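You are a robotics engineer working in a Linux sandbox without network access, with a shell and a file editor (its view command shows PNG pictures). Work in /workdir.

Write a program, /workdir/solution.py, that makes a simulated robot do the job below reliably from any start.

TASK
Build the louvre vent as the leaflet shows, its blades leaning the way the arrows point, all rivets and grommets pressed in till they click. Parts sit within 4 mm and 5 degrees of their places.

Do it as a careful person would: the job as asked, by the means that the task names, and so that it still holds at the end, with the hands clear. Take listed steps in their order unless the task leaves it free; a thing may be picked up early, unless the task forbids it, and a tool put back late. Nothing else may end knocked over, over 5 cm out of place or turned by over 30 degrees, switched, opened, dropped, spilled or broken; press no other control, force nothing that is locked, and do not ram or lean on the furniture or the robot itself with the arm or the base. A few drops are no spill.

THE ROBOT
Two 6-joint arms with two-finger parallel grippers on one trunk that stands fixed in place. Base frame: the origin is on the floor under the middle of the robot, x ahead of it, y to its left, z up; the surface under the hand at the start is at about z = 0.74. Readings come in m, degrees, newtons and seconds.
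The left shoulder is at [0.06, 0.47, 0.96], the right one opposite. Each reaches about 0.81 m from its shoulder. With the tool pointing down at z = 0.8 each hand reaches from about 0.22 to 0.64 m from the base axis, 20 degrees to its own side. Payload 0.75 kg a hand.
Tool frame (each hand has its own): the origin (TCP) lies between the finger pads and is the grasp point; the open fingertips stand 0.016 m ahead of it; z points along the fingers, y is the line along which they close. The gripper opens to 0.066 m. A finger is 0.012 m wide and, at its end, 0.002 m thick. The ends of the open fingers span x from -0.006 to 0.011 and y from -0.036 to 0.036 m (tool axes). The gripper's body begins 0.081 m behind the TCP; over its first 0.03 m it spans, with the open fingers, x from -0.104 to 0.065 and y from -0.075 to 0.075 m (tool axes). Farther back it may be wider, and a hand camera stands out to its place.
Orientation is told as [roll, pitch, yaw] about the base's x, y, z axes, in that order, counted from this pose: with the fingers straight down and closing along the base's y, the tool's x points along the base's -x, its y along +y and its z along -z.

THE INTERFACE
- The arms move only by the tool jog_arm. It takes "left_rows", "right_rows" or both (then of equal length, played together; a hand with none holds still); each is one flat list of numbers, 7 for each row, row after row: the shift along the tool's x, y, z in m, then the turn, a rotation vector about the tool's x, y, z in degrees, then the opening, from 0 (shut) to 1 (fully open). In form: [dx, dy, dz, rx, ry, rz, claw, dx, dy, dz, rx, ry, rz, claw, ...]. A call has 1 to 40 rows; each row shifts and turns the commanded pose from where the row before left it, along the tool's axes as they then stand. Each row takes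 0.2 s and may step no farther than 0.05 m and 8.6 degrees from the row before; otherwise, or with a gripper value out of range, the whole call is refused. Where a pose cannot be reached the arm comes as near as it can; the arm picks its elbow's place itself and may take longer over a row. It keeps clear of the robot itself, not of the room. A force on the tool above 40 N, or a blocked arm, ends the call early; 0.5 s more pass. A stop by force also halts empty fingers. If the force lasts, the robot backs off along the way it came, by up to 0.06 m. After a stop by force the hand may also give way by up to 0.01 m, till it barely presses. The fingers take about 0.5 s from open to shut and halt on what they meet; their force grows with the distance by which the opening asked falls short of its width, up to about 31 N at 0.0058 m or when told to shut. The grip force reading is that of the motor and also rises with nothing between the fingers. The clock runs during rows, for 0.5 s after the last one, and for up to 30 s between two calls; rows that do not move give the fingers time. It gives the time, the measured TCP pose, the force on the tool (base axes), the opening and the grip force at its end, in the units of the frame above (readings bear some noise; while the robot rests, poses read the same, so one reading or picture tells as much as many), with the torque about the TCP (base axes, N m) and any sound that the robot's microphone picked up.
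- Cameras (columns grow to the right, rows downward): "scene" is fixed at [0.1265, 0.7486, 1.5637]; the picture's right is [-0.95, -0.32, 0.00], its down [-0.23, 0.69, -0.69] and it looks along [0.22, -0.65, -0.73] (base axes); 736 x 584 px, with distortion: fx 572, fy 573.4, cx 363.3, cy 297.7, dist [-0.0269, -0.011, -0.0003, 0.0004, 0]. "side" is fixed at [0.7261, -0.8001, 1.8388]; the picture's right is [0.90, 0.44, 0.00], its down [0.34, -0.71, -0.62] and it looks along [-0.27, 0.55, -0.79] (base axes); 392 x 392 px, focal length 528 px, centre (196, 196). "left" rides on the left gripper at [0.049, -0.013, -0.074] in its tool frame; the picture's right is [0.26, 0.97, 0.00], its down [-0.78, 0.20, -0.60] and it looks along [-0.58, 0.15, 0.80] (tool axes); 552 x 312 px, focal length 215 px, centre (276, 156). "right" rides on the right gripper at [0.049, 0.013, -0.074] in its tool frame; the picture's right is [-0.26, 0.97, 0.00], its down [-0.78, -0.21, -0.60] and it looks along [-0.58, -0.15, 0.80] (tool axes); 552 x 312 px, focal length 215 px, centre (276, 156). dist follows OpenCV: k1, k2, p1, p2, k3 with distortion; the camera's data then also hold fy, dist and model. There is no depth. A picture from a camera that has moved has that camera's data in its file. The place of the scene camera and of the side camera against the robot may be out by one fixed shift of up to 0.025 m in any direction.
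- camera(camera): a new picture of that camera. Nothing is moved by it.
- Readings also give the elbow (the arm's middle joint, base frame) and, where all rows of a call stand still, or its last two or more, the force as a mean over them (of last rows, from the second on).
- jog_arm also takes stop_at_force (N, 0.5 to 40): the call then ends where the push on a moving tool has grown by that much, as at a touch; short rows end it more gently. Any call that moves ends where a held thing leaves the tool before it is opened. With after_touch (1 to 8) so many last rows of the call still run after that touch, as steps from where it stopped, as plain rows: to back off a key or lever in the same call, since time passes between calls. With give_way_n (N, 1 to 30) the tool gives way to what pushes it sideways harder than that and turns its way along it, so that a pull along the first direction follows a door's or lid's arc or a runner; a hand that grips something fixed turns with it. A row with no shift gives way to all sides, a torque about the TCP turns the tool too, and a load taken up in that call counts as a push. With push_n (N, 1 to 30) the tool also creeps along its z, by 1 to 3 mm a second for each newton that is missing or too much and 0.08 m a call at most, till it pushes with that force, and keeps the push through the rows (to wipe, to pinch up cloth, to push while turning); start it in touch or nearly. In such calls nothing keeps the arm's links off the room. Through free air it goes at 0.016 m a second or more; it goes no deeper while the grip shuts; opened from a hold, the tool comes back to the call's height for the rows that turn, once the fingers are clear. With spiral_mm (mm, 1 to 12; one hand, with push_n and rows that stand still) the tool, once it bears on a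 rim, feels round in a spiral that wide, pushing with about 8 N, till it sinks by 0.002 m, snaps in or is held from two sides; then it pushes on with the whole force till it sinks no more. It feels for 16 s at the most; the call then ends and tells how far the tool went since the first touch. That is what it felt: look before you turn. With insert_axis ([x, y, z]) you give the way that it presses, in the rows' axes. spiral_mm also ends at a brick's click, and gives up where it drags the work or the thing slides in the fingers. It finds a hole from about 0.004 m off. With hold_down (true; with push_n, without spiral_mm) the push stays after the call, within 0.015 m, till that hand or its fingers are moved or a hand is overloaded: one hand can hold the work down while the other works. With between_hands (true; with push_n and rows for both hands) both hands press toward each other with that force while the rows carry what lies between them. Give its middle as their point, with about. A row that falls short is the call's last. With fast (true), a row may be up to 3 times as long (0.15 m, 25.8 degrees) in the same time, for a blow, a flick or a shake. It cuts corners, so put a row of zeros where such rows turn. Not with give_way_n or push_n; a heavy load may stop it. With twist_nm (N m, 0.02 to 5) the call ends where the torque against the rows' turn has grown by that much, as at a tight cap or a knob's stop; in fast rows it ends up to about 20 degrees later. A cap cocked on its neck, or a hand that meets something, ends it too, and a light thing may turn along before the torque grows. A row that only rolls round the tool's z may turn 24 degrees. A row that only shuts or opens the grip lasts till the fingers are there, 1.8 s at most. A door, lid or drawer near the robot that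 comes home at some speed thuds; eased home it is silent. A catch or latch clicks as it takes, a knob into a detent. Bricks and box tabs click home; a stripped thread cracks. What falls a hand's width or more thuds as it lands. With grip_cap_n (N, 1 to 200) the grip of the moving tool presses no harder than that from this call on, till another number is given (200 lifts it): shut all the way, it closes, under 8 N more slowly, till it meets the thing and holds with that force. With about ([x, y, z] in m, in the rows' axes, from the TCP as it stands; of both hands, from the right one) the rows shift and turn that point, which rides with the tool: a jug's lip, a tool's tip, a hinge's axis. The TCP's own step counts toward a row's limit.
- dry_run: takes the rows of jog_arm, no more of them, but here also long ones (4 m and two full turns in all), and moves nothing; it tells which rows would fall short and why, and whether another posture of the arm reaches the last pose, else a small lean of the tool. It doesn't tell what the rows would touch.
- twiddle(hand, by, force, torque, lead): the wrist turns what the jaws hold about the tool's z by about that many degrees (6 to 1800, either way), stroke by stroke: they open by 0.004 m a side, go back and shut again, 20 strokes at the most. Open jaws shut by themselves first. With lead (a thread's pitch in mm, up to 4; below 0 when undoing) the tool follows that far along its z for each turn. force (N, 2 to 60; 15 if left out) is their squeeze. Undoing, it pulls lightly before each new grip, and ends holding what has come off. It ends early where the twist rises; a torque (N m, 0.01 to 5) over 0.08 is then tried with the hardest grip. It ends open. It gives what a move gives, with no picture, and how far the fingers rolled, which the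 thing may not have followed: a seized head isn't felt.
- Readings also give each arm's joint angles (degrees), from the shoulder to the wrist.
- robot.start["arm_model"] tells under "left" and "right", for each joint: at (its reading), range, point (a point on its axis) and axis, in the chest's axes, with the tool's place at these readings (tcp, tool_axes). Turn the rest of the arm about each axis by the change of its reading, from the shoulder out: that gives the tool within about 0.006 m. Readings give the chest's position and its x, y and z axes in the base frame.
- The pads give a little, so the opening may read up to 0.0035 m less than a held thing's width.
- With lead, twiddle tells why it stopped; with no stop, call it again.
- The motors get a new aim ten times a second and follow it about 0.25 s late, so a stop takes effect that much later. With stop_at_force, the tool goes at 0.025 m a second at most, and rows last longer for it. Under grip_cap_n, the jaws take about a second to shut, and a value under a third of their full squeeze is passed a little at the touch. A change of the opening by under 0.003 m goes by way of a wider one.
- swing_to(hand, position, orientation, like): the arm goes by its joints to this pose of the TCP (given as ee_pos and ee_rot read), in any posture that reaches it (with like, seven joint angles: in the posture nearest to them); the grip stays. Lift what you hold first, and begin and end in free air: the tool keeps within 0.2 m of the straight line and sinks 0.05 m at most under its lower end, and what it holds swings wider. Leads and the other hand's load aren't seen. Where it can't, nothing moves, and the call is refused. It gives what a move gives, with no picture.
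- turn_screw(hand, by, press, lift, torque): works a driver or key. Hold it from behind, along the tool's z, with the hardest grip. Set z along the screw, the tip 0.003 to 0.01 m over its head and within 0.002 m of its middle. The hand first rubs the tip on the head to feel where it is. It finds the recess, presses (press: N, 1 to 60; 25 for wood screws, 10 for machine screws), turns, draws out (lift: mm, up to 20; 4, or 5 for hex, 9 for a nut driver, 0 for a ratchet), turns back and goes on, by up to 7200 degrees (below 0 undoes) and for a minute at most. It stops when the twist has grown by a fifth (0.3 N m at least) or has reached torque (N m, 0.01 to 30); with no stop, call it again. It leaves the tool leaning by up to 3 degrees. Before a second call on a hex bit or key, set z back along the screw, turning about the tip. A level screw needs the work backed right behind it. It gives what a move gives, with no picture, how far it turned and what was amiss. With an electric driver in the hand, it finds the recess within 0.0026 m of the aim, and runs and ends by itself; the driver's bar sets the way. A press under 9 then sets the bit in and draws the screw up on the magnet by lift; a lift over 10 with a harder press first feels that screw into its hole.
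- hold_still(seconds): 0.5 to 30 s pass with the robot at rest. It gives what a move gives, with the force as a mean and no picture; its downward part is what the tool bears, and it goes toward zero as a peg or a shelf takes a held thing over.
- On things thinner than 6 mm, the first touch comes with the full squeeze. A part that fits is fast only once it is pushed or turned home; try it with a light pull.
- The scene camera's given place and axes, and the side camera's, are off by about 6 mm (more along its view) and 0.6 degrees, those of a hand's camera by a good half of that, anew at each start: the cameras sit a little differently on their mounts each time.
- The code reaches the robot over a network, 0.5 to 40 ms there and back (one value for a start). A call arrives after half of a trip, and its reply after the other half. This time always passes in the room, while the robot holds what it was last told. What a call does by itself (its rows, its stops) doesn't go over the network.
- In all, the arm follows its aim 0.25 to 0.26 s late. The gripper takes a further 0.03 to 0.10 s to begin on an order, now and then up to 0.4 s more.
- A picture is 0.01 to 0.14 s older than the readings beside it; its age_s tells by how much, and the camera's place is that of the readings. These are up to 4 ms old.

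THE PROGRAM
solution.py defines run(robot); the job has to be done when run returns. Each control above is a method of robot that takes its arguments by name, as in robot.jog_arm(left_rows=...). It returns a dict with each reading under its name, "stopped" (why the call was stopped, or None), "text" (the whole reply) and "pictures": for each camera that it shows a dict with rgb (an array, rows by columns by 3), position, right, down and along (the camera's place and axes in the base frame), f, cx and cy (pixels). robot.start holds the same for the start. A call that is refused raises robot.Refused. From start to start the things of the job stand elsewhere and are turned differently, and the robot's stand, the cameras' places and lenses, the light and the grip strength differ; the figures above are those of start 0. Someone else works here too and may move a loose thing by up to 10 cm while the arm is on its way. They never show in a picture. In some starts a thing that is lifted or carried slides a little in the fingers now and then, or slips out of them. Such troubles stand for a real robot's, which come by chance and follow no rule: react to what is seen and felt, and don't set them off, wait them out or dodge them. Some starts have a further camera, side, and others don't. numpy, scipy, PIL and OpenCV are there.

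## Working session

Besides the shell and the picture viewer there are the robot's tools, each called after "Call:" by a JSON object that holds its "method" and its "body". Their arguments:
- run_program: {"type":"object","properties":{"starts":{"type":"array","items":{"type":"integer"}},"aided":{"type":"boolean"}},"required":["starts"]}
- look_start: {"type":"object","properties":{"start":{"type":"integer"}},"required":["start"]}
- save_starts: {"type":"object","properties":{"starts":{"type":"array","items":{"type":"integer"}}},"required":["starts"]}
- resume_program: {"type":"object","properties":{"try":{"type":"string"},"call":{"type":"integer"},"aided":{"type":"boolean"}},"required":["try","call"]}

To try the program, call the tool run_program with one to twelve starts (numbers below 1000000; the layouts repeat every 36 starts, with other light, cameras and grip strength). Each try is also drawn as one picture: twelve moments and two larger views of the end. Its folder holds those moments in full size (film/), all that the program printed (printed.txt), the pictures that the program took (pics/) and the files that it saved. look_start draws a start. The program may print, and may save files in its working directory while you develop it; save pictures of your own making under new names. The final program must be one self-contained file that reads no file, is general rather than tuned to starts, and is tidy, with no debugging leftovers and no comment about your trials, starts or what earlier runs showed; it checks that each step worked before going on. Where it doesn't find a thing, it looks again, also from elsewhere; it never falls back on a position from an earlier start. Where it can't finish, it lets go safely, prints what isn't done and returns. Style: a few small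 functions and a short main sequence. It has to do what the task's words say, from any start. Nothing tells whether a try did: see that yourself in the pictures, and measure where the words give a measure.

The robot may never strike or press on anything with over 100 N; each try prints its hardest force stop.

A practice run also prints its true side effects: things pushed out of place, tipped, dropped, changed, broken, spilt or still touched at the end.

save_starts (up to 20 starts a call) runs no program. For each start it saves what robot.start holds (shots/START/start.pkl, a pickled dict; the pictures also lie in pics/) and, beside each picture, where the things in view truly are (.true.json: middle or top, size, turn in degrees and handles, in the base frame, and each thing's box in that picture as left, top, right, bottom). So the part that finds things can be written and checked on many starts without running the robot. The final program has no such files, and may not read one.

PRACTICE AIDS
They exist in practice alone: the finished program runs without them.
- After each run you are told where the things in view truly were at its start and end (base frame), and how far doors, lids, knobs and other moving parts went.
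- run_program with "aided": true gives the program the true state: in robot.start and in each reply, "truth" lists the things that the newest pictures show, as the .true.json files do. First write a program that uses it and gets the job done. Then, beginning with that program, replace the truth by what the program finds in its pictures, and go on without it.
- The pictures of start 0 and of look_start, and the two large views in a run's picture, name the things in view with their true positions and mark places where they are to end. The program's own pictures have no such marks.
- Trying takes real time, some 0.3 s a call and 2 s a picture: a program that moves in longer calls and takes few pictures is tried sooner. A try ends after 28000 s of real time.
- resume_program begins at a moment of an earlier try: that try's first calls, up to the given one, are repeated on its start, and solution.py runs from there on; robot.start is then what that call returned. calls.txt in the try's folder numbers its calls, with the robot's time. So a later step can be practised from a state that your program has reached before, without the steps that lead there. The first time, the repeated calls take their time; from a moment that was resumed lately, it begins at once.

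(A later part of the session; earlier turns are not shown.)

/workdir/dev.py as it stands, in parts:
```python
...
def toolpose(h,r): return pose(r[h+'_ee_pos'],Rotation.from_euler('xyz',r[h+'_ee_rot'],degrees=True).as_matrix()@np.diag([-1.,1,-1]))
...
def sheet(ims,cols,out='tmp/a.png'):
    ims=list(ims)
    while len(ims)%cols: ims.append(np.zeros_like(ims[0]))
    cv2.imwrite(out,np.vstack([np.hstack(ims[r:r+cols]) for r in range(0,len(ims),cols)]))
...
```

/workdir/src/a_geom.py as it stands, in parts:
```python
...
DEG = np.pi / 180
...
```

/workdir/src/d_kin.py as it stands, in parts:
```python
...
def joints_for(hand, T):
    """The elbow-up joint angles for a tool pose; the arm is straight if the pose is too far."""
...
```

```bash
cd /workdir && cat src/a_geom.py src/c_match.py src/d_kin.py
```

```text
import itertools

import cv2
import numpy as np
from scipy.optimize import least_squares
from scipy.spatial.transform import Rotation

MM = 1e-3
DEG = np.pi / 180
X, Y, Z = np.eye(3)
SIGNS = list(itertools.product((-1, 1), repeat=2))


# ---------------------------------------------------------------- poses

def unit(v):
    return np.asarray(v, float) / np.linalg.norm(v)


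def turn(vector):
    return Rotation.from_rotvec(vector).as_matrix()


def pose(place=(0, 0, 0), axes=np.eye(3)):
    T = np.eye(4)
    T[:3, :3], T[:3, 3] = axes, place
    return T


def shift(x=0.0, y=0.0, z=0.0):
    return pose((x, y, z))


def spin(axis, degrees):
    return pose(axes=turn(np.asarray(axis) * degrees * DEG))


def inv(T):
    return pose(-T[:3, :3].T @ T[:3, 3], T[:3, :3].T)


def carry(T, points):
    return np.asarray(points) @ T[:3, :3].T + T[:3, 3]


def nudge(twist):
    """The pose made of a shift and a rotation vector."""
    return pose(twist[:3], turn(twist[3:]))


def gap(A, B):
    """The shift and rotation vector that lead from pose A to pose B, in A's axes."""
    D = inv(A) @ B
    return np.r_[D[:3, 3], Rotation.from_matrix(D[:3, :3]).as_rotvec()]


def adjoint(T):
    """Takes a small twist from the frame T into the frame that T is given in."""
    R = T[:3, :3]
    return np.block([[R, np.cross(T[:3, 3], R.T).T], [np.zeros((3, 3)), R]])


def moved_doubt(T, doubt):
    return adjoint(T) @ doubt @ adjoint(T).T


def doubt_of(mm, degrees):
    """A pose's covariance from its spreads along and about the axes."""
    return np.diag(np.r_[np.ones(3) * mm * MM, np.ones(3) * degrees * DEG] ** 2)


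def heading(v):
    return np.arctan2(v[1], v[0]) / DEG


def wrap(degrees, period=360):
    return (degrees + period / 2) % period - period / 2


# ---------------------------------------------------------------- matching outlines to pictures

FOCAL, CENTRE, SIZE = 215.3, np.array([275.5, 155.5]), (552, 312)


def project(points):
    return FOCAL * points[..., :2] / np.maximum(points[..., 2:], 1e-3) + CENTRE


class Shape:
    """A rigid thing: the short straight pieces of its edges, and boxes that hide what is behind them."""

    def __init__(self):
        self.edges, self.boxes = np.zeros((0, 2, 3)), np.zeros((0, 2, 3))

    def path(self, points, closed=False, piece=8):
        points = np.array(points, float)
        for a, b in zip(points, np.roll(points, -1, 0) if closed else points[1:]):
            cuts = np.linspace(a, b, int(np.linalg.norm(b - a) / piece) + 2) * MM
            self.edges = np.r_[self.edges, np.stack([cuts[:-1], cuts[1:]], 1)]
        return self

    def rect(self, xs, ys, z):
        return self.path([(xs[i], ys[j], z) for i, j in ((0, 0), (0, 1), (1, 1), (1, 0))], closed=True)

    def ring(self, x, y, z, radius):
        angles = np.arange(10) * np.pi / 5
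        return self.path([(x + 1.04 * radius * np.cos(a), y + 1.04 * radius * np.sin(a), z) for a in angles], closed=True)

    def solid(self, xs, ys, zs):
        self.boxes = np.r_[self.boxes, [np.sort([xs, ys, zs]).T * MM]]
        return self

    def block(self, xs, ys, zs):
        for x, y in itertools.product(xs, ys):
            self.path([(x, y, zs[0]), (x, y, zs[1])])
        return self.rect(xs, ys, zs[0]).rect(xs, ys, zs[1]).solid(xs, ys, zs)

    def hides(self, T, points):
        """Which camera-frame points lie behind this shape at the camera-frame pose T."""
        if not len(self.boxes) or not len(points):
            return np.zeros(len(points), bool)
        eye = inv(T)[:3, 3]
        rays = (carry(inv(T), points) - eye + 1e-12)[:, None]
        a, b = (self.boxes[:, 0] + 1e-4 - eye) / rays, (self.boxes[:, 1] - 1e-4 - eye) / rays
        enter, leave = np.minimum(a, b).max(2), np.maximum(a, b).min(2)
        return ((enter < leave) & (leave > 0) & (enter < 0.992)).any(1)


class Probes:
    """Edge evidence in a picture, sampled across each visible piece of a shape."""

    def __init__(self, image, blocked, shape, T, others, reach):
        ends = carry(T, shape.edges)
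        middle = ends.mean(1)
        pixel, along = project(middle), np.diff(project(ends), axis=1)[:, 0]
        length = np.linalg.norm(along, axis=1)
        keep = np.flatnonzero((ends[..., 2].min(1) > 0.015) & (length > 1.5) & (pixel > 1).all(1) & (pixel < np.subtract(SIZE, 2)).all(1))
        keep = keep[~blocked[tuple(pixel[keep].round().astype(int).T[::-1])]]
        for other, place in [(shape, T), *others]:
            keep = keep[~other.hides(place, middle[keep])]
        self.index, self.reach, self.count = keep, reach, len(keep)
        if not self.count:
            return
        self.pixel, middle, along, length = pixel[keep], middle[keep], along[keep], length[keep]
        self.normal = along[:, ::-1] * [1, -1] / length[:, None]
        self.weight = np.minimum(1, length / 10)
        slope = FOCAL / middle[:, 2:] * np.c_[self.normal, -(self.normal * middle[:, :2]).sum(1) / middle[:, 2]] @ T[:3, :3]
        self.jacobian = np.c_[slope, np.cross(shape.edges[keep].mean(1), slope)]
        self.evidence = self.sample(image, blocked, along)

    def sample(self, image, blocked, along):
        """Log odds of an edge at each half pixel across each piece."""
        across = np.arange(-2 * self.reach - 1, 2 * self.reach + 2) / 2
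        grid = (self.pixel[:, None, None] + np.linspace(-0.4, 0.4, 5)[:, None, None] * along[:, None, None]
                + across[:, None] * self.normal[:, None, None]).astype(np.float32).reshape(-1, len(across), 2)
        strips = cv2.remap(image, grid, None, cv2.INTER_CUBIC, borderMode=cv2.BORDER_REPLICATE).reshape(self.count, 5, -1, 3).mean(1)
        unseen = cv2.remap(blocked.view(np.uint8), grid[2::5], None, cv2.INTER_NEAREST, borderValue=1)[:, 1:-1] > 0
        strength = np.linalg.norm(strips[:, 2:] - strips[:, :-2], axis=2)
        nearby = cv2.dilate(strength, np.ones((1, 5)))
        odds = np.minimum(strength / 0.03, 6) ** 1.5 * (strength / (nearby + 1e-6)) ** 4
        return np.where(unseen, 0, np.log((0.3 + odds) / (0.6 + cv2.blur(odds, (41, 1), borderType=cv2.BORDER_REFLECT))))

    def score(self, twists, table):
        spot = np.clip(2 * (twists @ self.jacobian.T + self.reach) + 0.5, 0, 4 * self.reach).astype(int)
        return table[np.arange(self.count), spot] @ self.weight

    def search(self, start, doubt, random):
        """The twist, within its doubt, that lays most pieces on edges: a swarm that narrows step by step."""
        root, stiffness = np.linalg.cholesky(doubt), np.linalg.inv(doubt)
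        sight = (self.jacobian.T * self.weight) @ self.jacobian / self.weight.sum()
        swarm, blur = start + random.standard_normal((2500, 6)) @ root.T, self.reach / 5
        while True:
            width = 2 * int(blur) + 1
            table = cv2.GaussianBlur(cv2.dilate(self.evidence, np.ones((1, width))), (0, 0), blur + 0.3, sigmaY=1e-3)
            merit = 0.3 * self.score(swarm, table) - 0.5 * ((swarm - start) @ stiffness * (swarm - start)).sum(1)
            best = swarm[np.argsort(-merit)[:50]]
            if blur < 0.5:
                return best[0]
            step = np.linalg.cholesky(np.linalg.inv(4 * stiffness + 3 * sight / blur ** 2))
            swarm, blur = np.r_[best, np.repeat(best, 14, 0) + random.standard_normal((700, 6)) @ step.T], blur * 0.72

    def nearest_edges(self):
        """For each piece, the offset of the edge next to it and how far to trust it."""
        across = np.arange(-2 * self.reach, 2 * self.reach + 1) / 2
        belief = np.exp(self.evidence - 0.5 * (across / 1.0) ** 2) * (self.evidence > 0)
        peak = across[belief.argmax(1)]
        belief = belief * (np.abs(across - peak[:, None]) < 1.1)
        total = belief.sum(1)
        return belief @ across / (total + 1e-9), self.weight * total / (total + 2)


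def match(image, blocked, shape, prior, doubt, others=()):
    """Fits a shape's camera-frame pose. Gives the pose, its doubt and the share of edges that were found."""
    T, left, random = prior, doubt + doubt_of(0.01, 0.01), np.random.default_rng(0)
    doubt = left
    for round_ in range(5):
        probes = Probes(image, blocked, shape, T, others, 4)
        if probes.count < 8:
            return prior, doubt, 0.0
        if round_ < 2:
            spread = np.sqrt(np.percentile((probes.jacobian @ left * probes.jacobian).sum(1), 70))
            probes = Probes(image, blocked, shape, T, others, int(np.clip(3 * spread + 2, 4, 45)))
            T, left = T @ nudge(probes.search(np.zeros(6), left, random)), left / 9 + doubt_of(0.2, 0.05)
            continue
        offset, trust = probes.nearest_edges()
        weighted, stiffness = probes.jacobian.T * trust, np.linalg.inv(doubt)
        left = np.linalg.inv(stiffness + weighted @ probes.jacobian)
        T = T @ nudge(left @ (weighted @ offset + stiffness @ gap(T, prior)))
    return T, left, trust.sum() / (probes.weight.sum() + 3)


def edge_image(rgb):
    """Log brightness and two colour ratios, in which edges weigh alike under any light."""
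    red, green, blue = np.log(cv2.GaussianBlur(rgb.astype(np.float32), (0, 0), 0.6) + 14).transpose(2, 0, 1)
    return np.dstack([(red + green + blue) / 3, 1.4 * (red - blue), 1.4 * (green - (red + blue) / 2)])


# ---------------------------------------------------------------- the arm's geometry

SHOULDERS = {"left": np.array([0.06, 0.47, 0.96]), "right": np.array([0.06, -0.47, 0.96])}
UPPER, FORE, HAND, BEND = 0.30585, 0.3, 0.2, 11.227 * DEG
DOWN = np.diag([-1.0, 1.0, -1.0])
LOWEST, HIGHEST = np.array([[-170, -100, 20, -170, -100, -171], [170, 67, 165, 170, 120, 171]]) * DEG


def chain(hand, q):
    """The tool's pose at the joint angles q, and how it moves (in its own axes) with each joint."""
    side = 1 if hand == "right" else -1
    T, joints = pose(SHOULDERS[hand]), []
    for axis, angle, length in zip((side * Z, Y, Y, side * Z, Y, side * Z), q + [0, BEND, -BEND, 0, 0, 0], (0, UPPER, FORE, 0, HAND, 0)):
        joints.append((T[:3, 3], T[:3, :3] @ axis))
        T = T @ pose(axes=turn(axis * angle)) @ shift(z=length)
    places, axes = np.array(joints).transpose(1, 0, 2)
    return T, np.c_[np.cross(axes, T[:3, 3] - places) @ T[:3, :3], axes @ T[:3, :3]].T


def joints_for(hand, T):
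    """The elbow-up joint angles for a tool pose; the arm is straight if the pose is too far."""
    side = 1 if hand == "right" else -1
    wrist = carry(T, -HAND * Z) - SHOULDERS[hand]
    elbow = np.arccos(np.clip((wrist @ wrist - UPPER ** 2 - FORE ** 2) / (2 * UPPER * FORE), -1, 1))
    waist = np.arctan2(wrist[1], wrist[0])
    shoulder = np.arctan2(np.hypot(*wrist[:2]), wrist[2]) - np.arctan2(FORE * np.sin(elbow), UPPER + FORE * np.cos(elbow))
    W = (turn(waist * Z) @ turn((shoulder + elbow) * Y)).T @ T[:3, :3]
    roll, pitch, twist = np.arctan2(W[1, 2], W[0, 2]), np.arccos(np.clip(W[2, 2], -1, 1)), np.arctan2(W[2, 1], -W[2, 0])
    return np.array([side * waist, shoulder - BEND, elbow + BEND, side * roll, pitch, side * twist])


def hand_pose(place, yaw=0, lean=0, toward=0):
    """Fingers down and turned by yaw, then leaning by so many degrees so that they point to the heading toward."""
    across = np.array([np.sin(toward * DEG), -np.cos(toward * DEG), 0])
    return pose(place, turn(across * lean * DEG) @ turn(Z * yaw * DEG) @ DOWN)
```

```bash
cd /workdir && cat body.py dev.py model0.py
```

```text
import pickle
class Raw:
    def __init__(s,robot,h): s.robot=robot;s.h=h;s.claw=1.
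    def swing(s,T):
        q=joints_for(s.h,T)/DEG
        s.r=s.robot.swing_to(hand=s.h,position=T[:3,3].tolist(),orientation=Rotation.from_matrix(T[:3,:3]@DOWN).as_euler('xyz',degrees=True).tolist(),like=np.insert(q,2,0).tolist());s.T=T;s.q=q*DEG
    def rows(s,q,n):
        out=[]
        for k in range(1,n+1):
            T=chain(s.h,s.q+(q-s.q)*k/n)[0];d=gap(s.T,T);out+=list(d[:3])+list(d[3:]/DEG)+[s.claw];s.T=T
        s.q=q;return [float(x) for x in out]
    def need(s,q):
        Ts=[chain(s.h,s.q+(q-s.q)*k/10)[0] for k in range(11)]
        d=np.array([gap(a,b) for a,b in zip(Ts,Ts[1:])])
        return int(max(1,np.ceil(10*max(np.linalg.norm(d[:,:3],axis=1).max()/.04,np.linalg.norm(d[:,3:],axis=1).max()/DEG/8))))
def run(robot):
    t=[t for t in robot.start['truth'] if t['name']=='insect screen'][0];Hc=np.array(t['centre'])-[.042,-.285,.009]
    A=[Raw(robot,'left'),Raw(robot,'right')];LOG=[];PIC=[];rng=np.random.default_rng(int(1e4*robot.start['left_ee_pos'][0]))
    def both(qs,rest=0,tag=''):
        n=max(a.need(q) for a,q in zip(A,qs));q0=[a.q for a in A]
        for part in range(1,n//35+2):
            m=n//35+1
            r=robot.jog_arm(**{a.h+'_rows':a.rows(p+(q-p)*part/m,-(-n//m))+[0,0,0,0,0,0,a.claw]*rest for a,q,p in zip(A,qs,q0)})
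            if r['stopped'] or 'short' in r['text']: print(r['text'][-400:],r['stopped'])
        LOG.append((tag,[a.q for a in A],r));return r
    def pics(r,tag):
        for a in A: PIC.append((tag,a.h,r,robot.camera(camera=a.h)['pictures'][a.h],a.q))
    A[0].swing(hand_pose([.42,.25,1.],0,-15));A[1].swing(hand_pose([.42,-.25,1.],0,-15))
    for c in(1,.6,.3,.12):
        for a in A:a.claw=c
        pics(both([a.q for a in A],2),'finger')
    for a in A:a.claw=1
    for k in range(12):
        qs=[]
        for a,s in zip(A,(1,-1)):
            while 1:
                p=np.r_[rng.uniform(-.2,.08),s*rng.uniform(.1,.2),rng.uniform(.13,.2)]+Hc; p[1]=s*max(s*p[1],.17)
                T=hand_pose(p,rng.uniform(-180,180),rng.uniform(0,35),heading(p-SHOULDERS[a.h])+rng.uniform(-50,50));q=joints_for(a.h,T)
                look=T[:3,:3]@[-.35,0,.93];hit=p+look*(.78-p[2])/look[2]-Hc
                if (q>LOWEST+.1).all() and (q<HIGHEST-.1).all() and abs(q[3])<1.2 and abs(q[5]-a.q[5])<2.2 and -.22<hit[0]<.08 and abs(hit[1])<.2 and carry(T,[[-.11,0,-.09]])[0,2]>.89:break
            qs.append(q)
        r=both(qs,1,'view');pics(r,'view')
        if k%3==0:
            d=rng.choice([-1,1],(2,6))*DEG*np.array([1,1,1,1,1,1.]);d[:,1]=-DEG
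            for m in(3,3.3,3.6,3.9,3.3,2.7,2.1,1.5,.9,.3,0): r=both([q+m*x for q,x in zip(qs,d)],0,'step')
            pics(r,'back')
    pickle.dump((Hc,LOG,PIC),open('log.pkl','wb'))
import pickle,time
exec(open('src/a_geom.py').read()+open('src/c_match.py').read())
np.set_printoptions(precision=2,suppress=True,linewidth=200)
def campose(c):
    U,_,V=np.linalg.svd(np.array([c['right'],c['down'],c['along']]).T); return pose(c['position'],U@V)
def toolpose(h,r): return pose(r[h+'_ee_pos'],Rotation.from_euler('xyz',r[h+'_ee_rot'],degrees=True).as_matrix()@np.diag([-1.,1,-1]))
def roughmask(h):
    m=np.zeros((312,552),np.uint8)
    for poly in([(205,118),(216,140),(185,312),(0,312),(0,200)],[(335,82),(552,92),(552,312),(450,312),(335,112)]):
        poly=np.array(poly)
        if h=='left': poly[:,0]=552-poly[:,0]
        cv2.fillPoly(m,[poly],1)
    return m>0
def draw(rgb,items,blocked=None,s=2,gamma=.75,others=()):
    im=cv2.resize((255*(rgb[:,:,::-1]/255.)**gamma).astype(np.uint8),None,fx=s,fy=s,interpolation=cv2.INTER_CUBIC)
    if blocked is None: blocked=np.zeros(rgb.shape[:2],bool)
    img=np.zeros(rgb.shape,np.float32)
    for k,(S,T) in enumerate(items):
        pr=Probes(img,blocked,S,T,list(others)+[it for j,it in enumerate(items) if j!=k],4)
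        for e in project(carry(T,S.edges[pr.index])):
            a,b=(e+.5)*s-.5; a,b=a*.8+b*.2,a*.2+b*.8
            cv2.line(im,tuple((a*16).astype(int).tolist()),tuple((b*16).astype(int).tolist()),[(0,255,0),(255,0,255),(255,255,0),(0,0,255)][k%4],1,cv2.LINE_AA,4)
    return im
def sheet(ims,cols,out='tmp/a.png'):
    ims=list(ims)
    while len(ims)%cols: ims.append(np.zeros_like(ims[0]))
    cv2.imwrite(out,np.vstack([np.hstack(ims[r:r+cols]) for r in range(0,len(ims),cols)]))
def rectify(rgb,T,o,u,v,ur,vr,s=4,gamma=.6,grid=10):
    "T body->camera; plane through o (mm) spanned by u,v"
    uu,vv=np.meshgrid(np.arange(ur[0],ur[1],1/s),np.arange(vr[1],vr[0],-1/s))
    P=(np.array(o)+uu[...,None]*np.array(u)+vv[...,None]*np.array(v))*MM
    im=cv2.remap((255*(rgb[:,:,::-1]/255.)**gamma).astype(np.uint8),project(carry(T,P)).astype(np.float32),None,cv2.INTER_CUBIC)
    for a in range(int(np.ceil(ur[0]/grid))*grid,int(ur[1]),grid):
        for b in range(int(np.ceil(vr[0]/grid))*grid,int(vr[1]),grid):
            cv2.circle(im,(int((a-ur[0])*s),int((vr[1]-b)*s)),1,(0,255,0),-1)
        if a%(2*grid)==0: cv2.putText(im,str(a),(int((a-ur[0])*s)-10,12),0,.4,(255,255,255),1)
    for b in range(int(np.ceil(vr[0]/grid))*grid,int(vr[1]),grid):
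        if b%(2*grid)==0: cv2.putText(im,str(b),(0,int((vr[1]-b)*s)+4),0,.4,(255,255,255),1)
    return im
def stack(ims,out='tmp/a.png',axis=0):
    w=max(i.shape[1-axis] for i in ims)
    ims=[cv2.copyMakeBorder(i,0,(w-i.shape[0])*axis,0,(w-i.shape[1])*(1-axis),0) for i in ims]
    im=np.concatenate(ims,axis); cv2.imwrite(out,im); return im
# parametric models for calibration (mm)
P0=dict(top=57,ft=3,fx=105,oy=95.5,iy=92.5,ix=83,ox=86,lx=69,ly=78,lz=3,gy=138,gx=86,gz=5,ghx=56.6,ghy=122,ghr=5,rhx=95.5,rhy=63,rhr=4,lbx=25,lby0=109,lby1=131)
def housing(Shape,p):
    g=lambda *k:[p[a] for a in k]
    S=Shape(); top=p['top']
    for s in(-1,1):
        S.solid((s*p['ix'],s*p['ox']),(-p['oy'],p['oy']),(0,top)).solid((-p['ox'],p['ox']),(s*p['iy'],s*p['oy']),(0,top))
        S.solid((s*p['ix'],s*p['fx']),(-p['oy'],p['oy']),(top-p['ft'],top)).solid((-p['gx'],p['gx']),(s*p['iy'],s*p['gy']),(0,p['gz']))
        S.path([(-p['gx'],s*p['oy'],p['gz']),(-p['gx'],s*p['gy'],p['gz']),(p['gx'],s*p['gy'],p['gz']),(p['gx'],s*p['oy'],p['gz'])],True)
        S.path([(-p['gx'],s*p['oy'],0),(-p['gx'],s*p['gy'],0),(p['gx'],s*p['gy'],0),(p['gx'],s*p['oy'],0)])
        S.rect((-p['lbx'],p['lbx']),(s*p['lby0'],s*p['lby1']),p['gz'])
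        S.path([(s*p['ox'],-p['oy'],top-p['ft']),(s*p['fx'],-p['oy'],top-p['ft']),(s*p['fx'],p['oy'],top-p['ft']),(s*p['fx'],p['oy'],top-p['ft'])][:3]+[(s*p['ox'],p['oy'],top-p['ft'])])
        S.path([(s*p['ox'],-p['oy'],0),(s*p['ox'],p['oy'],0)])
        for t in(-1,1):
            S.ring(s*p['ghx'],t*p['ghy'],p['gz'],p['ghr']).ring(s*p['rhx'],t*p['rhy'],top,p['rhr'])
            S.path([(s*p['ox'],t*p['oy'],p['gz']),(s*p['ox'],t*p['oy'],top-p['ft'])])
    S.rect((-p['fx'],p['fx']),(-p['oy'],p['oy']),top).rect((-p['ix'],p['ix']),(-p['iy'],p['iy']),top)
    S.rect((-p['lx'],p['lx']),(-p['ly'],p['ly']),p['lz']).rect((-p['lx'],p['lx']),(-p['ly'],p['ly']),0)
    S.solid((-p['lx'],-p['ix']),(-p['iy'],p['iy']),(0,p['lz'])).solid((p['lx'],p['ix']),(-p['iy'],p['iy']),(0,p['lz'])).solid((-p['ix'],p['ix']),(p['ly'],p['iy']),(0,p['lz'])).solid((-p['ix'],p['ix']),(-p['ly'],-p['iy']),(0,p['lz']))
    return S
import numpy as np
P0.update(dx=0.01,dy=0.01,ct=5.1,cl=80.1,ch=46.1,cp=23.4,cy0=-70.5,ca=35,cw=4.1,cc=4.1,cb=19,bt=1.2,bl=90.1,bu=72.1,bm=30.1,bh=46.1,
  sx=76.1,sy=90.1,sz=3.1,sb=8.1,hl=20.1,ht=3.1,hz=17.5,sbar=6.1,ry=54,rw=6.1,rz=12.1,rx0=-230,rx1=-135,qy=72,qx0=-236,qx1=-49,
  bx0=-246,bx1=125,by0=-400,by1=400,px0=-228,px1=-128,py0=166,py1=383,pz=14,phx=-150,phr=3,gr=9.1,gz1=23.5,gz0=16,gri=3,
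  jx0=62,jx1=99,jy0=113,jy1=151,jz=8,
  Fx=105.6,Fy=97.6,Fz=12,Fix=82,Fiy=76,Tx0=84,Tx1=88,Ty=40,Tz=35.5,Fpx=11,Fpy=297,Fa=-3,Fhx=95.5,Fhy=63,Fhr=4.5)
def comb(Shape,p):
    S=Shape();t=np.tan(np.radians(p['ca']));h=p['ch'];pts=[(-p['cl']+3,0),(-p['cl'],3),(-p['cl'],h)]
    for k in range(6):
        y=p['cy0']+k*p['cp'];yb=y+t*(h-p['cb'])
        pts+=[(y,h),(yb,p['cb']),(yb+p['cw'],p['cb']),(y+p['cw']+t*p['cc'],h-p['cc']),(y+p['cw']+t*p['cc'],h)]
    pts+=[(p['cl'],h),(p['cl'],3),(p['cl']-3,0)]
    for s in(-1,1): S.path([(s*p['ct'],y,z) for y,z in pts],True)
    for y,z in pts:
        if z==h: S.path([(-p['ct'],y,z),(p['ct'],y,z)])
    return S.solid((-p['ct'],p['ct']),(-p['cl'],p['cl']),(0,h))
def blade(Shape,p):
    S=Shape();l,u,m,h,t=[p[k] for k in('bl','bu','bm','bh','bt')]
    for s in(-1,1): S.path([(s*t,y,z) for y,z in[(-l,0),(-l,m),(-u,m),(-u,h),(u,h),(u,m),(l,m),(l,0)]],True)
    return S.solid((-t,t),(-l,l),(0,m)).solid((-t,t),(-u,u),(0,h))
def screen(Shape,p):
    S=Shape().block((-p['sx'],p['sx']),(-p['sy'],p['sy']),(0,p['sz'])).block((-p['hl'],p['hl']),(-p['ht'],p['ht']),(p['sz'],p['hz']))
    for s in(-1,1): S.rect((-p['sx']+p['sb'],p['sx']-p['sb']),(s*p['sbar'],s*(p['sy']-p['sb'])),p['sz'])
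    return S
def frame(Shape,p):
    S=Shape().rect((-p['Fx'],p['Fx']),(-p['Fy'],p['Fy']),p['Fz']).rect((-p['Fx'],p['Fx']),(-p['Fy'],p['Fy']),0).rect((-p['Fix'],p['Fix']),(-p['Fiy'],p['Fiy']),p['Fz'])
    S.block((p['Tx0'],p['Tx1']),(-p['Ty'],p['Ty']),(p['Fz'],p['Tz']))
    for s in(-1,1):
        S.solid((s*p['Fix'],s*p['Fx']),(-p['Fy'],p['Fy']),(0,p['Fz'])).solid((-p['Fx'],p['Fx']),(s*p['Fiy'],s*p['Fy']),(0,p['Fz']))
        for t in(-1,1): S.ring(s*p['Fhx'],t*p['Fhy'],p['Fz'],p['Fhr'])
    return S
def board(Shape,p):
    S=Shape().rect((p['bx0'],p['bx1']),(p['by0'],p['by1']),0).block((p['px0'],p['px1']),(p['py0'],p['py1']),(0,p['pz']))
    for k in range(4):
        S.ring(p['phx'],190+55*k,p['pz'],p['phr']).ring(-205,190+55*k,p['gz1'],p['gr']).ring(-205,190+55*k,p['gz1'],p['gri']).solid((-211,-199),(184+55*k,196+55*k),(14,23))
    for s in(-1,1):
        S.block((p['rx0'],p['rx1']),(s*p['ry']-p['rw'],s*p['ry']+p['rw']),(0,p['rz'])).block((p['qx0'],p['qx1']),(-285+s*p['qy']-p['rw'],-285+s*p['qy']+p['rw']),(0,p['rz']))
    return S
def whole(Shape,p,carry,pose,turn):
    S=housing(Shape,p);d=np.array([p['dx'],p['dy'],0])
    for s in(-1,1):
        for t in(-1,1):
            a=[(p['jx0'],p['gy']+1),(p['jx0'],p['jy1']),(p['jx1'],p['jy1']),(p['jx1'],p['jy0']),(p['gx']+1,p['jy0'])]
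            S.path([(s*x,t*y,p['jz']) for x,y in a])
    def add(B,o,R=np.eye(3)):
        T=pose((np.array(o)+d)*1e-3,R);S.edges=np.r_[S.edges,carry(T,B.edges)];S.boxes=np.r_[S.boxes,np.sort(carry(pose(T[:3,3]),B.boxes),1)]
    add(board(Shape,p),(0,0,0));c=comb(Shape,p);b=blade(Shape,p)
    for x in(-210,-155): add(c,(x,0,0))
    for k in range(6): add(b,(-220+31*k,-285,0))
    add(screen(Shape,p),(42,-285,0));add(frame(Shape,p),(p['Fpx'],p['Fpy'],0),turn(np.array([0,0,np.radians(p['Fa'])])))
    return S
```

View /workdir/start0/pics/000_scene.png

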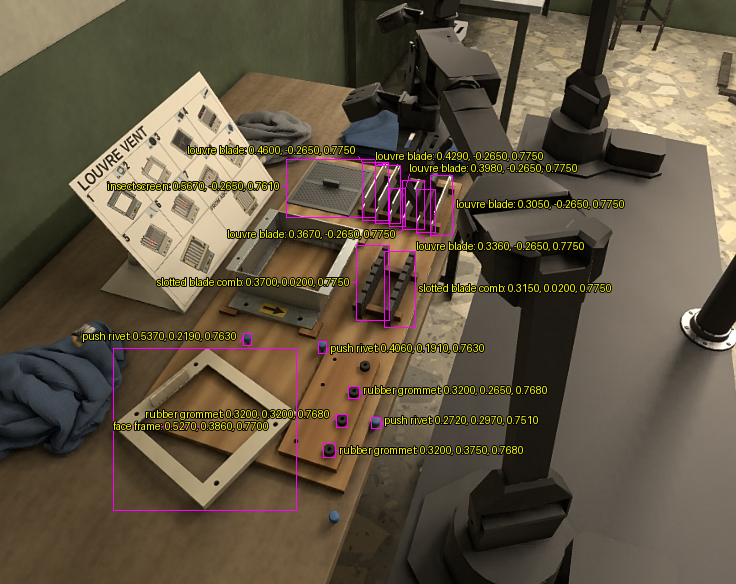

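```bash
cd /workdir && ls start0 start0/pics pics shots/0 shots/0/pics runs runs/006_start7 v34 tmp | head -150; python3 -c "
import pickle;P=pickle.load(open('P.pkl','rb'));print({k:round(float(v),1) for k,v in P.items()})"; cat fing.py truth.py
```

```text
pics:

runs:
003_start0
004_start34
005_start4
006_start15
006_start18
006_start21
006_start7

runs/006_start7:
calls.txt
film
film.png
log.pkl
pics
printed.txt
solution.py

shots/0:
pics
start.pkl

shots/0/pics:
000_left.json
000_left.png
000_left.true.json
000_right.json
000_right.png
000_right.true.json
000_scene.json
000_scene.png
000_scene.true.json
000_side.json
000_side.png
000_side.true.json

start0:
pics

start0/pics:
000_left.json
000_left.png
000_right.json
000_right.png
000_scene.json
000_scene.png
000_side.json
000_side.png

tmp:
a.png
b.png
m0.png
m1.png
m2.png

v34:
00.png
01.png
02.png
03.png
04.png
05.png
06.png
07.png
08.png
09.png
10.png
11.png
12.png
13.png
14.png
15.png
16.png
17.png
18.png
19.png
20.png
21.png
22.png
23.png
24.png
25.png
26.png
27.png
28.png
29.png
30.png
31.png
32.png
33.png
34.png
35.png
36.png
37.png
38.png
39.png
40.png
41.png
42.png
{'top': 60.3, 'ft': -0.1, 'fx': 103.5, 'oy': 95.6, 'iy': 92.7, 'ix': 81.9, 'ox': 85.3, 'lx': 68.9, 'ly': 78.6, 'lz': 4.0, 'gy': 139.1, 'gx': 85.5, 'gz': 8.1, 'ghx': 55.0, 'ghy': 122.6, 'ghr': 4.2, 'rhx': 94.1, 'rhy': 62.4, 'rhr': 2.9, 'lbx': 24.7, 'lby0': 107.1, 'lby1': 130.4, 'dx': -0.2, 'dy': -0.7, 'ct': 5.4, 'cl': 80.5, 'ch': 45.9, 'cp': 24.0, 'cy0': -71.8, 'ca': 36.9, 'cw': 4.1, 'cc': 2.6, 'cb': 18.0, 'bt': 1.5, 'bl': 90.0, 'bu': 71.6, 'bm': 29.6, 'bh': 45.4, 'sx': 76.6, 'sy': 90.2, 'sz': 2.6, 'sb': 10.7, 'hl': 19.3, 'ht': 6.2, 'hz': 16.6, 'sbar': 6.6, 'ry': 54.7, 'rw': 7.1, 'rz': 14.3, 'rx0': -230.1, 'rx1': -135.1, 'qy': 69.8, 'qx0': -234.9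, 'qx1': -49.7, 'bx0': -245.2, 'bx1': 123.3, 'by0': -399.4, 'by1': 397.6, 'px0': -225.2, 'px1': -129.9, 'py0': 166.6, 'py1': 381.0, 'pz': 13.4, 'phx': -150.1, 'phr': 3.1, 'gr': 9.1, 'gz1': 22.1, 'gz0': 16.1, 'gri': 6.5, 'jx0': 63.9, 'jx1': 98.1, 'jy0': 114.6, 'jy1': 151.8, 'jz': 5.8, 'Fx': 105.7, 'Fy': 98.2, 'Fz': 11.4, 'Fix': 78.0, 'Fiy': 74.0, 'Tx0': 81.7, 'Tx1': 81.8, 'Ty': 40.0, 'Tz': 38.6, 'Fpx': 10.3, 'Fpy': 295.6, 'Fa': -3.3, 'Fhx': 93.2, 'Fhy': 62.0, 'Fhr': 3.3}
from dev import *
F=dict(a0=-3.1,a1=6.1,zt=16.1,b0=-17.1,b1=19.1,yb=1.1,t0=2.1,tb=15.1,yt=0.05,c1=19.1)
def fingers(p,op):
    S=Shape()
    for s in(-1,1):
        y=lambda d:s*(op*500+d)
        A0,A1,A2=(p['a0'],y(p['yt']),p['zt']),(p['a1'],y(p['yt']),p['zt']),(p['a1'],y(p['t0']),p['zt'])
        S.path([(p['b0'],y(p['yb']),-20),A0,A1,A2,(p['c1'],y(p['tb']),-20)],piece=4).path([A1,(p['b1'],y(p['yb']),-20)],piece=4)
    return S
D=[]
for s in range(0,36,2):
    d=pickle.load(open(f'shots/{s}/start.pkl','rb'))
    for h in('left','right'): D.append((h,[(d,d['pictures'][h])]))
L=pickle.load(open('runs/005_start4/log.pkl','rb'))
D+=[('left',[(r,c) for h,r,c in L[4:8]]),('right',[(r,c) for h,r,c in L[9:13]])]
none=np.zeros((312,552),bool);keys=list(F);across=np.arange(-12,13)/2
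for it in range(8):
    A=np.eye(len(keys))/2**2;b=np.zeros(len(keys));ims=[];E=[]
    A[2,2]+=1e4
    for h,G in D:
        r,c=G[0];T0=inv(campose(c))@toolpose(h,r);P=moved_doubt(inv(T0),doubt_of([2.5,2.5,4],.4))
        T,cov,q=match(edge_image(c['rgb']),none,fingers(F,r[h+'_opening']),T0,P)
        JP=[];JC=[];W=[];O=[]
        for r,c in G:
            S=fingers(F,r[h+'_opening']);dE=np.array([(fingers({**F,k:F[k]+1e-6},r[h+'_opening']).edges-S.edges).mean(1)/1e-6 for k in keys])
            pr=Probes(edge_image(c['rgb']),none,S,T,[],6);bel=np.exp(pr.evidence-.5*(across/(3 if it<4 else 1.2))**2)*(pr.evidence>0);pk=across[bel.argmax(1)];bel*=abs(across-pk[:,None])<1.1
            tot=bel.sum(1);O.append(bel@across/(tot+1e-9));W.append(pr.weight*tot/(tot+2)*(3 if len(G)>1 else 1));JP.append(np.einsum('kni,ni->nk',dE[:,pr.index],pr.jacobian[:,:3]));JC.append(pr.jacobian)
            if len(G)>1 and it==7: ims.append(draw(c['rgb'],[(S,T)],s=2)[130:430,330:780])
        Jp,Jc,w,off=map(np.concatenate,(JP,JC,W,O))
        Hc=np.linalg.inv(Jc.T*w@Jc+np.linalg.inv(P));B=Jp.T*w@Jc
        A+=Jp.T*w@Jp-B@Hc@B.T;b+=Jp.T*w@off-B@Hc@(Jc.T*w@off+np.linalg.inv(P)@gap(T,T0))
        e=gap(inv(T0),inv(T));E.append(np.r_[e[:3]*1e3,e[3:]/DEG,q])
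    for k,x in zip(keys,np.linalg.solve(A,b)):F[k]+=x
print({k:round(float(v),2) for k,v in F.items()});E=np.array(E);print(E.mean(0),E.std(0),E[:,6].min());sheet(ims,4)
import json,glob,pickle,numpy as np
def things(s):
    out=[]
    for f in glob.glob(f'/workdir/shots/{s}/pics/*.true.json'):
        for t in json.load(open(f))['things']:
            if not any(o['name']==t['name'] and o['centre']==t['centre'] for o in out): out.append(t)
    return out
if __name__=='__main__':
  for s in range(36):
    T=things(s)
    d=pickle.load(open(f'shots/{s}/start.pkl','rb'))
    names=sorted(set(t['name'] for t in T))
    print('START',s,list(d['pictures']),d['left_ee_pos'],d['right_ee_pos'],d['chest position'], np.round(d['pictures']['scene']['position'],2))
    for n in names:
        L=[t for t in T if t['name']==n]
        if n=='louvre blade': L=sorted(L,key=lambda t:t['centre'][0]); L=[L[0],L[-1]]
        print('  ',n[:12],' '.join(f"{t['centre'][0]:.3f},{t['centre'][1]:.3f},{t['centre'][2]:.3f}/{t['yaw']:.0f}"+(f"t{t['tilt']}" if t['tilt'] else '') for t in L))
```

```bash
cd /workdir && export OMP_NUM_THREADS=1 OPENBLAS_NUM_THREADS=1 && cat > t4.py <<'E'
from dev import *
Hc,LOG,PIC=pickle.load(open('runs/006_start7/log.pkl','rb'))
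print(Hc,len(LOG),len(PIC))
ims=[(255*(p[3]['rgb'][:,:,::-1]/255.)**.75).astype(np.uint8) for p in PIC]
sheet([ims[i] for i in (0,1,6,7,8,9,12,13,14,15,16,17)],3)
print(LOG[5][2]['text'])
print(LOG[5][2].keys())
E
python3 t4.py
```

```text
[ 0.52 -0.03  0.75] 60 40
t: 11.9
left_ee_pos: [0.3701, 0.1764, 0.935]
left_ee_rot: [4.0, -5.6, -69.7]
left_wrist_force: [0.1, -1.0, -3.1]
left_wrist_torque: [-0.04, -0.09, 0.0]
left_opening: 0.066
left_finger_force: 0.1
left_joint angles: [44.0, 12.5, 0.0, 98.3, -1.3, 62.5, -25.1]
left_elbow: [0.1464, 0.3876, 1.2415]
right_ee_pos: [0.4969, -0.1934, 0.9116]
right_ee_rot: [15.5, -3.7, 9.2]
right_wrist_force: [7.1, 3.2, -0.9]
right_wrist_torque: [0.03, -0.16, -0.04]
right_opening: 0.066
right_finger_force: 0.2
right_joint angles: [27.1, 29.7, 0.0, 77.3, 15.0, 65.5, 12.0]
right_elbow: [0.2365, -0.3808, 1.1893]
left joints allow a turn about the tool's z of: [150.0, -200.0]
right joints allow a turn about the tool's z of: [160.0, -180.0]
chest position: [-0.0, -0.0, 0.9599]
chest axes: [[1.0, 0.0, 0.0], [0.0, 1.0, 0.0], [0.0, 0.0, 1.0]]
dict_keys(['stopped', 'text', 't', 'left_ee_pos', 'left_ee_rot', 'left_wrist_force', 'left_wrist_torque', 'left_opening', 'left_finger_force', 'left_joint angles', 'left_elbow', 'right_ee_pos', 'right_ee_rot', 'right_wrist_force', 'right_wrist_torque', 'right_opening', 'right_finger_force', 'right_joint angles', 'right_elbow', "left joints allow a turn about the tool's z of", "right joints allow a turn about the tool's z of", 'chest position', 'chest axes', 'truth', 'pictures'])
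```

View /workdir/tmp/a.png

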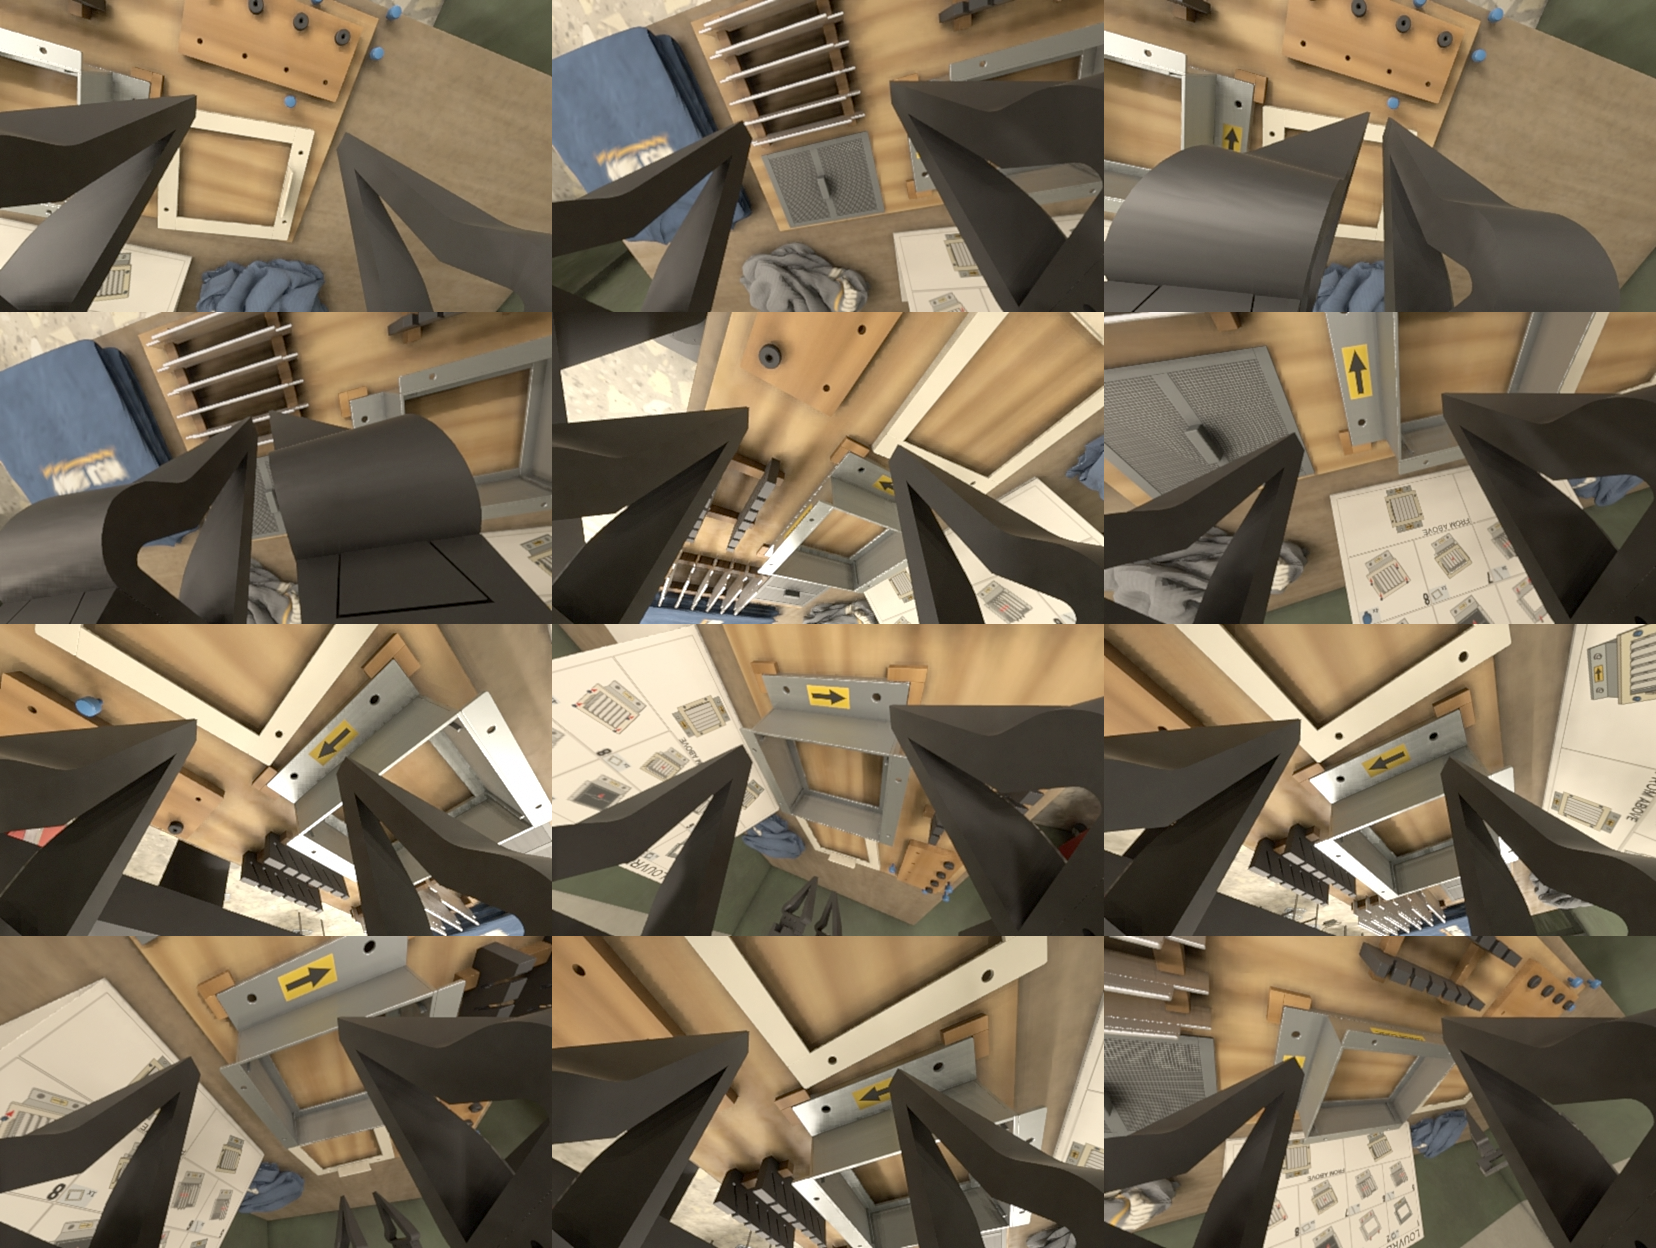

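```bash
cd /workdir && export OMP_NUM_THREADS=1 OPENBLAS_NUM_THREADS=1 && cat > t4.py <<'E'
from dev import *
exec(open('src/d_kin.py').read())
Hc,LOG,PIC=pickle.load(open('runs/006_start7/log.pkl','rb'))
rq=lambda r,h:np.delete(r[h+'_joint angles'],2)
for i,h in enumerate(('left','right')):
    prev=None
    for tag,qs,r in LOG[3:36]:
        q=qs[i]/DEG
        T=toolpose(h,r); qq=joints_for(h,T)/DEG
        if prev is not None: print(h[0],tag[:1],np.round(q-prev,1),np.round(qq-q,2), np.round(q[1:3]) if tag=='view' else '')
        prev=q
E
python3 t4.py
```

```text
l v [ 18.6  -9.   28.5 -11.  -39.4 -56.5] [-0.27  2.11 -0.09  0.13  0.25  0.21] [ 13. 101.]
l s [-3. -3. -3.  3.  3.  3.] [ 0.28  2.45  0.5  -0.44 -0.11  0.14] 
l s [-0.3 -0.3 -0.3  0.3  0.3  0.3] [ 0.38  2.28  0.73 -0.32 -0.32  0.17] 
l s [-0.3 -0.3 -0.3  0.3  0.3  0.3] [ 0.15  2.14  0.78 -0.06 -0.35 -0.08] 
l s [-0.3 -0.3 -0.3  0.3  0.3  0.3] [-0.    2.16  0.83  0.09 -0.36 -0.33] 
l s [ 0.6  0.6  0.6 -0.6 -0.6 -0.6] [-0.22  1.58  0.19 -0.01 -0.16  0.19] 
l s [ 0.6  0.6  0.6 -0.6 -0.6 -0.6] [-0.1   1.01  0.05 -0.04  0.18  0.27] 
l s [ 0.6  0.6  0.6 -0.6 -0.6 -0.6] [-0.27  0.36  0.1   0.2   0.16  0.09] 
l s [ 0.6  0.6  0.6 -0.6 -0.6 -0.6] [-0.13  0.33  0.01  0.17  0.11  0.  ] 
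l s [ 0.6  0.6  0.6 -0.6 -0.6 -0.6] [-0.12  0.32 -0.19  0.06  0.35  0.32] 
l s [ 0.6  0.6  0.6 -0.6 -0.6 -0.6] [-0.07  0.08  0.18 -0.02  0.02  0.31] 
l s [ 0.3  0.3  0.3 -0.3 -0.3 -0.3] [-0.22  0.11 -0.18  0.22  0.41  0.06] 
l v [-12.9  29.2 -45.3   1.1  19.8 -94.6] [ 0.32  0.14  1.05 -0.18 -0.5   0.39] [42. 56.]
l v [-2.7 -2.2  3.   4.8 -7.5 20.9] [ 0.19  2.45  0.48 -0.12 -0.19 -0.35] [40. 58.]
l v [ 4.1 -0.8  5.9 -6.4  1.   6. ] [-0.06  2.74  0.22  0.24 -0.17  0.  ] [39. 64.]
l s [-3. -3. -3.  3. -3.  3.] [ 0.36  3.07  0.44 -0.16  0.35  0.09] 
l s [-0.3 -0.3 -0.3  0.3 -0.3  0.3] [ 0.26  3.07  0.25 -0.15  0.36  0.12] 
l s [-0.3 -0.3 -0.3  0.3 -0.3  0.3] [ 0.26  2.99  0.39 -0.26  0.32  0.07] 
l s [-0.3 -0.3 -0.3  0.3 -0.3  0.3] [ 0.27  3.01  0.47 -0.19  0.43  0.11] 
l s [ 0.6  0.6  0.6 -0.6  0.6 -0.6] [-0.28  2.42 -0.2   0.23 -0.02  0.07] 
l s [ 0.6  0.6  0.6 -0.6  0.6 -0.6] [-0.21  1.81 -0.4   0.07 -0.18  0.17] 
l s [ 0.6  0.6  0.6 -0.6  0.6 -0.6] [-0.16  1.13  0.22  0.07 -0.47  0.18] 
l s [ 0.6  0.6  0.6 -0.6  0.6 -0.6] [-0.23  0.7  -0.39  0.38  0.01  0.07] 
l s [ 0.6  0.6  0.6 -0.6  0.6 -0.6] [-0.2   0.61 -0.33  0.29 -0.24  0.21] 
l s [ 0.6  0.6  0.6 -0.6  0.6 -0.6] [-0.19  0.66 -0.21  0.1   0.16  0.  ] 
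l s [ 0.3  0.3  0.3 -0.3  0.3 -0.3] [-0.28  0.66 -0.24  0.22  0.15 -0.1 ] 
l v [  7.  -20.7  25.6   0.   -8.4 107.8] [-0.28  2.45 -0.24  0.1   0.5  -0.21] [18. 90.]
l v [ -8.5  -2.7   5.5  14.  -20.9 -52.2] [ 0.09  2.29  0.2  -0.19  0.22  0.15] [16. 95.]
l v [ 3.1  7.  -9.  -5.  19.7 -7.3] [-0.15  0.24  0.65 -0.03 -0.02  0.26] [23. 86.]
l s [ 3. -3. -3.  3.  3.  3.] [-0.23  2.43  0.56 -0.2   0.17 -0.35] 
l s [ 0.3 -0.3 -0.3  0.3  0.3  0.3] [-0.13  2.51  0.51 -0.45  0.24 -0.11] 
l s [ 0.3 -0.3 -0.3  0.3  0.3  0.3] [-0.13  2.27  0.84 -0.29 -0.25 -0.24] 
r v [  1.6   7.9   2.    5.3 -35.9 -13.6] [-0.15  0.44 -0.09 -0.18  0.78  0.26] [30. 74.]
r s [-3. -3.  3.  3.  3. -3.] [ 0.37  2.6   0.18 -0.44 -0.62  0.29] 
r s [-0.3 -0.3  0.3  0.3  0.3 -0.3] [ 0.41  2.71 -0.04 -0.49 -0.2   0.43] 
r s [-0.3 -0.3  0.3  0.3  0.3 -0.3] [ 0.29  2.49  0.2  -0.43 -0.5   0.26] 
r s [-0.3 -0.3  0.3  0.3  0.3 -0.3] [ 0.18  2.64  0.02 -0.25 -0.22  0.03] 
r s [ 0.6  0.6 -0.6 -0.6 -0.6  0.6] [-0.34  2.07  0.56  0.3   0.2  -0.51] 
r s [ 0.6  0.6 -0.6 -0.6 -0.6  0.6] [-0.21  1.44  0.73  0.28  0.38 -0.37] 
r s [ 0.6  0.6 -0.6 -0.6 -0.6  0.6] [-0.23  0.88  0.74  0.14  0.23 -0.43] 
r s [ 0.6  0.6 -0.6 -0.6 -0.6  0.6] [-0.23  0.41  0.61  0.06  0.51 -0.37] 
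r s [ 0.6  0.6 -0.6 -0.6 -0.6  0.6] [-0.14  0.17  0.92 -0.04  0.35 -0.3 ] 
r s [ 0.6  0.6 -0.6 -0.6 -0.6  0.6] [-0.18  0.15  0.91  0.43 -0.04 -0.53] 
r s [ 0.3  0.3 -0.3 -0.3 -0.3  0.3] [-0.08  0.37  0.72 -0.05  0.1  -0.16] 
r v [  5.  -20.8  33.7 -18.5 -30.2 -77.1] [ 0.03  2.25 -0.12 -0.21  0.22  0.55] [  9. 108.]
r v [ -8.7  32.6 -53.   17.6  41.3   2.9] [ 0.07  0.43  0.72 -0.27 -0.21 -0.16] [42. 55.]
r v [  8.6 -35.9  58.8  19.6 -35.3  34.2] [-0.08  1.93  0.33  0.14 -0.   -0.45] [  6. 114.]
r s [ 3. -3.  3. -3.  3.  3.] [-0.01  2.06 -0.16 -0.11 -0.38  0.29] 
r s [ 0.3 -0.3  0.3 -0.3  0.3  0.3] [-0.17  1.95 -0.07  0.19 -0.34  0.03] 
r s [ 0.3 -0.3  0.3 -0.3  0.3  0.3] [ 0.02  2.09 -0.11 -0.32 -0.    0.49] 
r s [ 0.3 -0.3  0.3 -0.3  0.3  0.3] [-0.01  2.07 -0.22 -0.12 -0.09  0.31] 
r s [-0.6  0.6 -0.6  0.6 -0.6 -0.6] [ 0.47  1.43  0.37 -0.81  0.31  0.99] 
r s [-0.6  0.6 -0.6  0.6 -0.6 -0.6] [ 0.2   0.84  0.65 -0.27  0.25 -0.  ] 
r s [-0.6  0.6 -0.6  0.6 -0.6 -0.6] [ 0.    0.24  0.52 -0.13  0.64  0.02] 
r s [-0.6  0.6 -0.6  0.6 -0.6 -0.6] [ 0.18  0.05  0.67 -0.52  0.59  0.32] 
r s [-0.6  0.6 -0.6  0.6 -0.6 -0.6] [ 0.24 -0.05  0.93 -0.5   0.15  0.43] 
r s [-0.6  0.6 -0.6  0.6 -0.6 -0.6] [ 0.33  0.08  0.67 -0.7   0.36  0.65] 
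r s [-0.3  0.3 -0.3  0.3 -0.3 -0.3] [ 0.31  0.18  0.83 -0.23  0.1   0.09] 
r v [  2.   15.3 -29.1 -30.5  29.1   9.2] [-0.17  0.21  0.66  0.15 -0.07 -0.06] [21. 85.]
r v [  1.4  -3.3  18.7 -27.8 -26.4  22.4] [-0.13  2.34 -0.21  0.62  0.59 -0.48] [ 18. 103.]
r v [  1.5   3.2 -11.5  24.9  19.9 -72. ] [ 0.12  0.11  0.85 -0.06 -0.37  0.2 ] [21. 92.]
r s [ 3. -3. -3. -3.  3.  3.] [-0.27  2.35  0.74  0.25  0.07 -0.39] 
r s [ 0.3 -0.3 -0.3 -0.3  0.3  0.3] [-0.34  2.19  0.71  0.41  0.09 -0.44] 
r s [ 0.3 -0.3 -0.3 -0.3  0.3  0.3] [-0.26  2.44  0.46  0.25  0.29 -0.26] 
```

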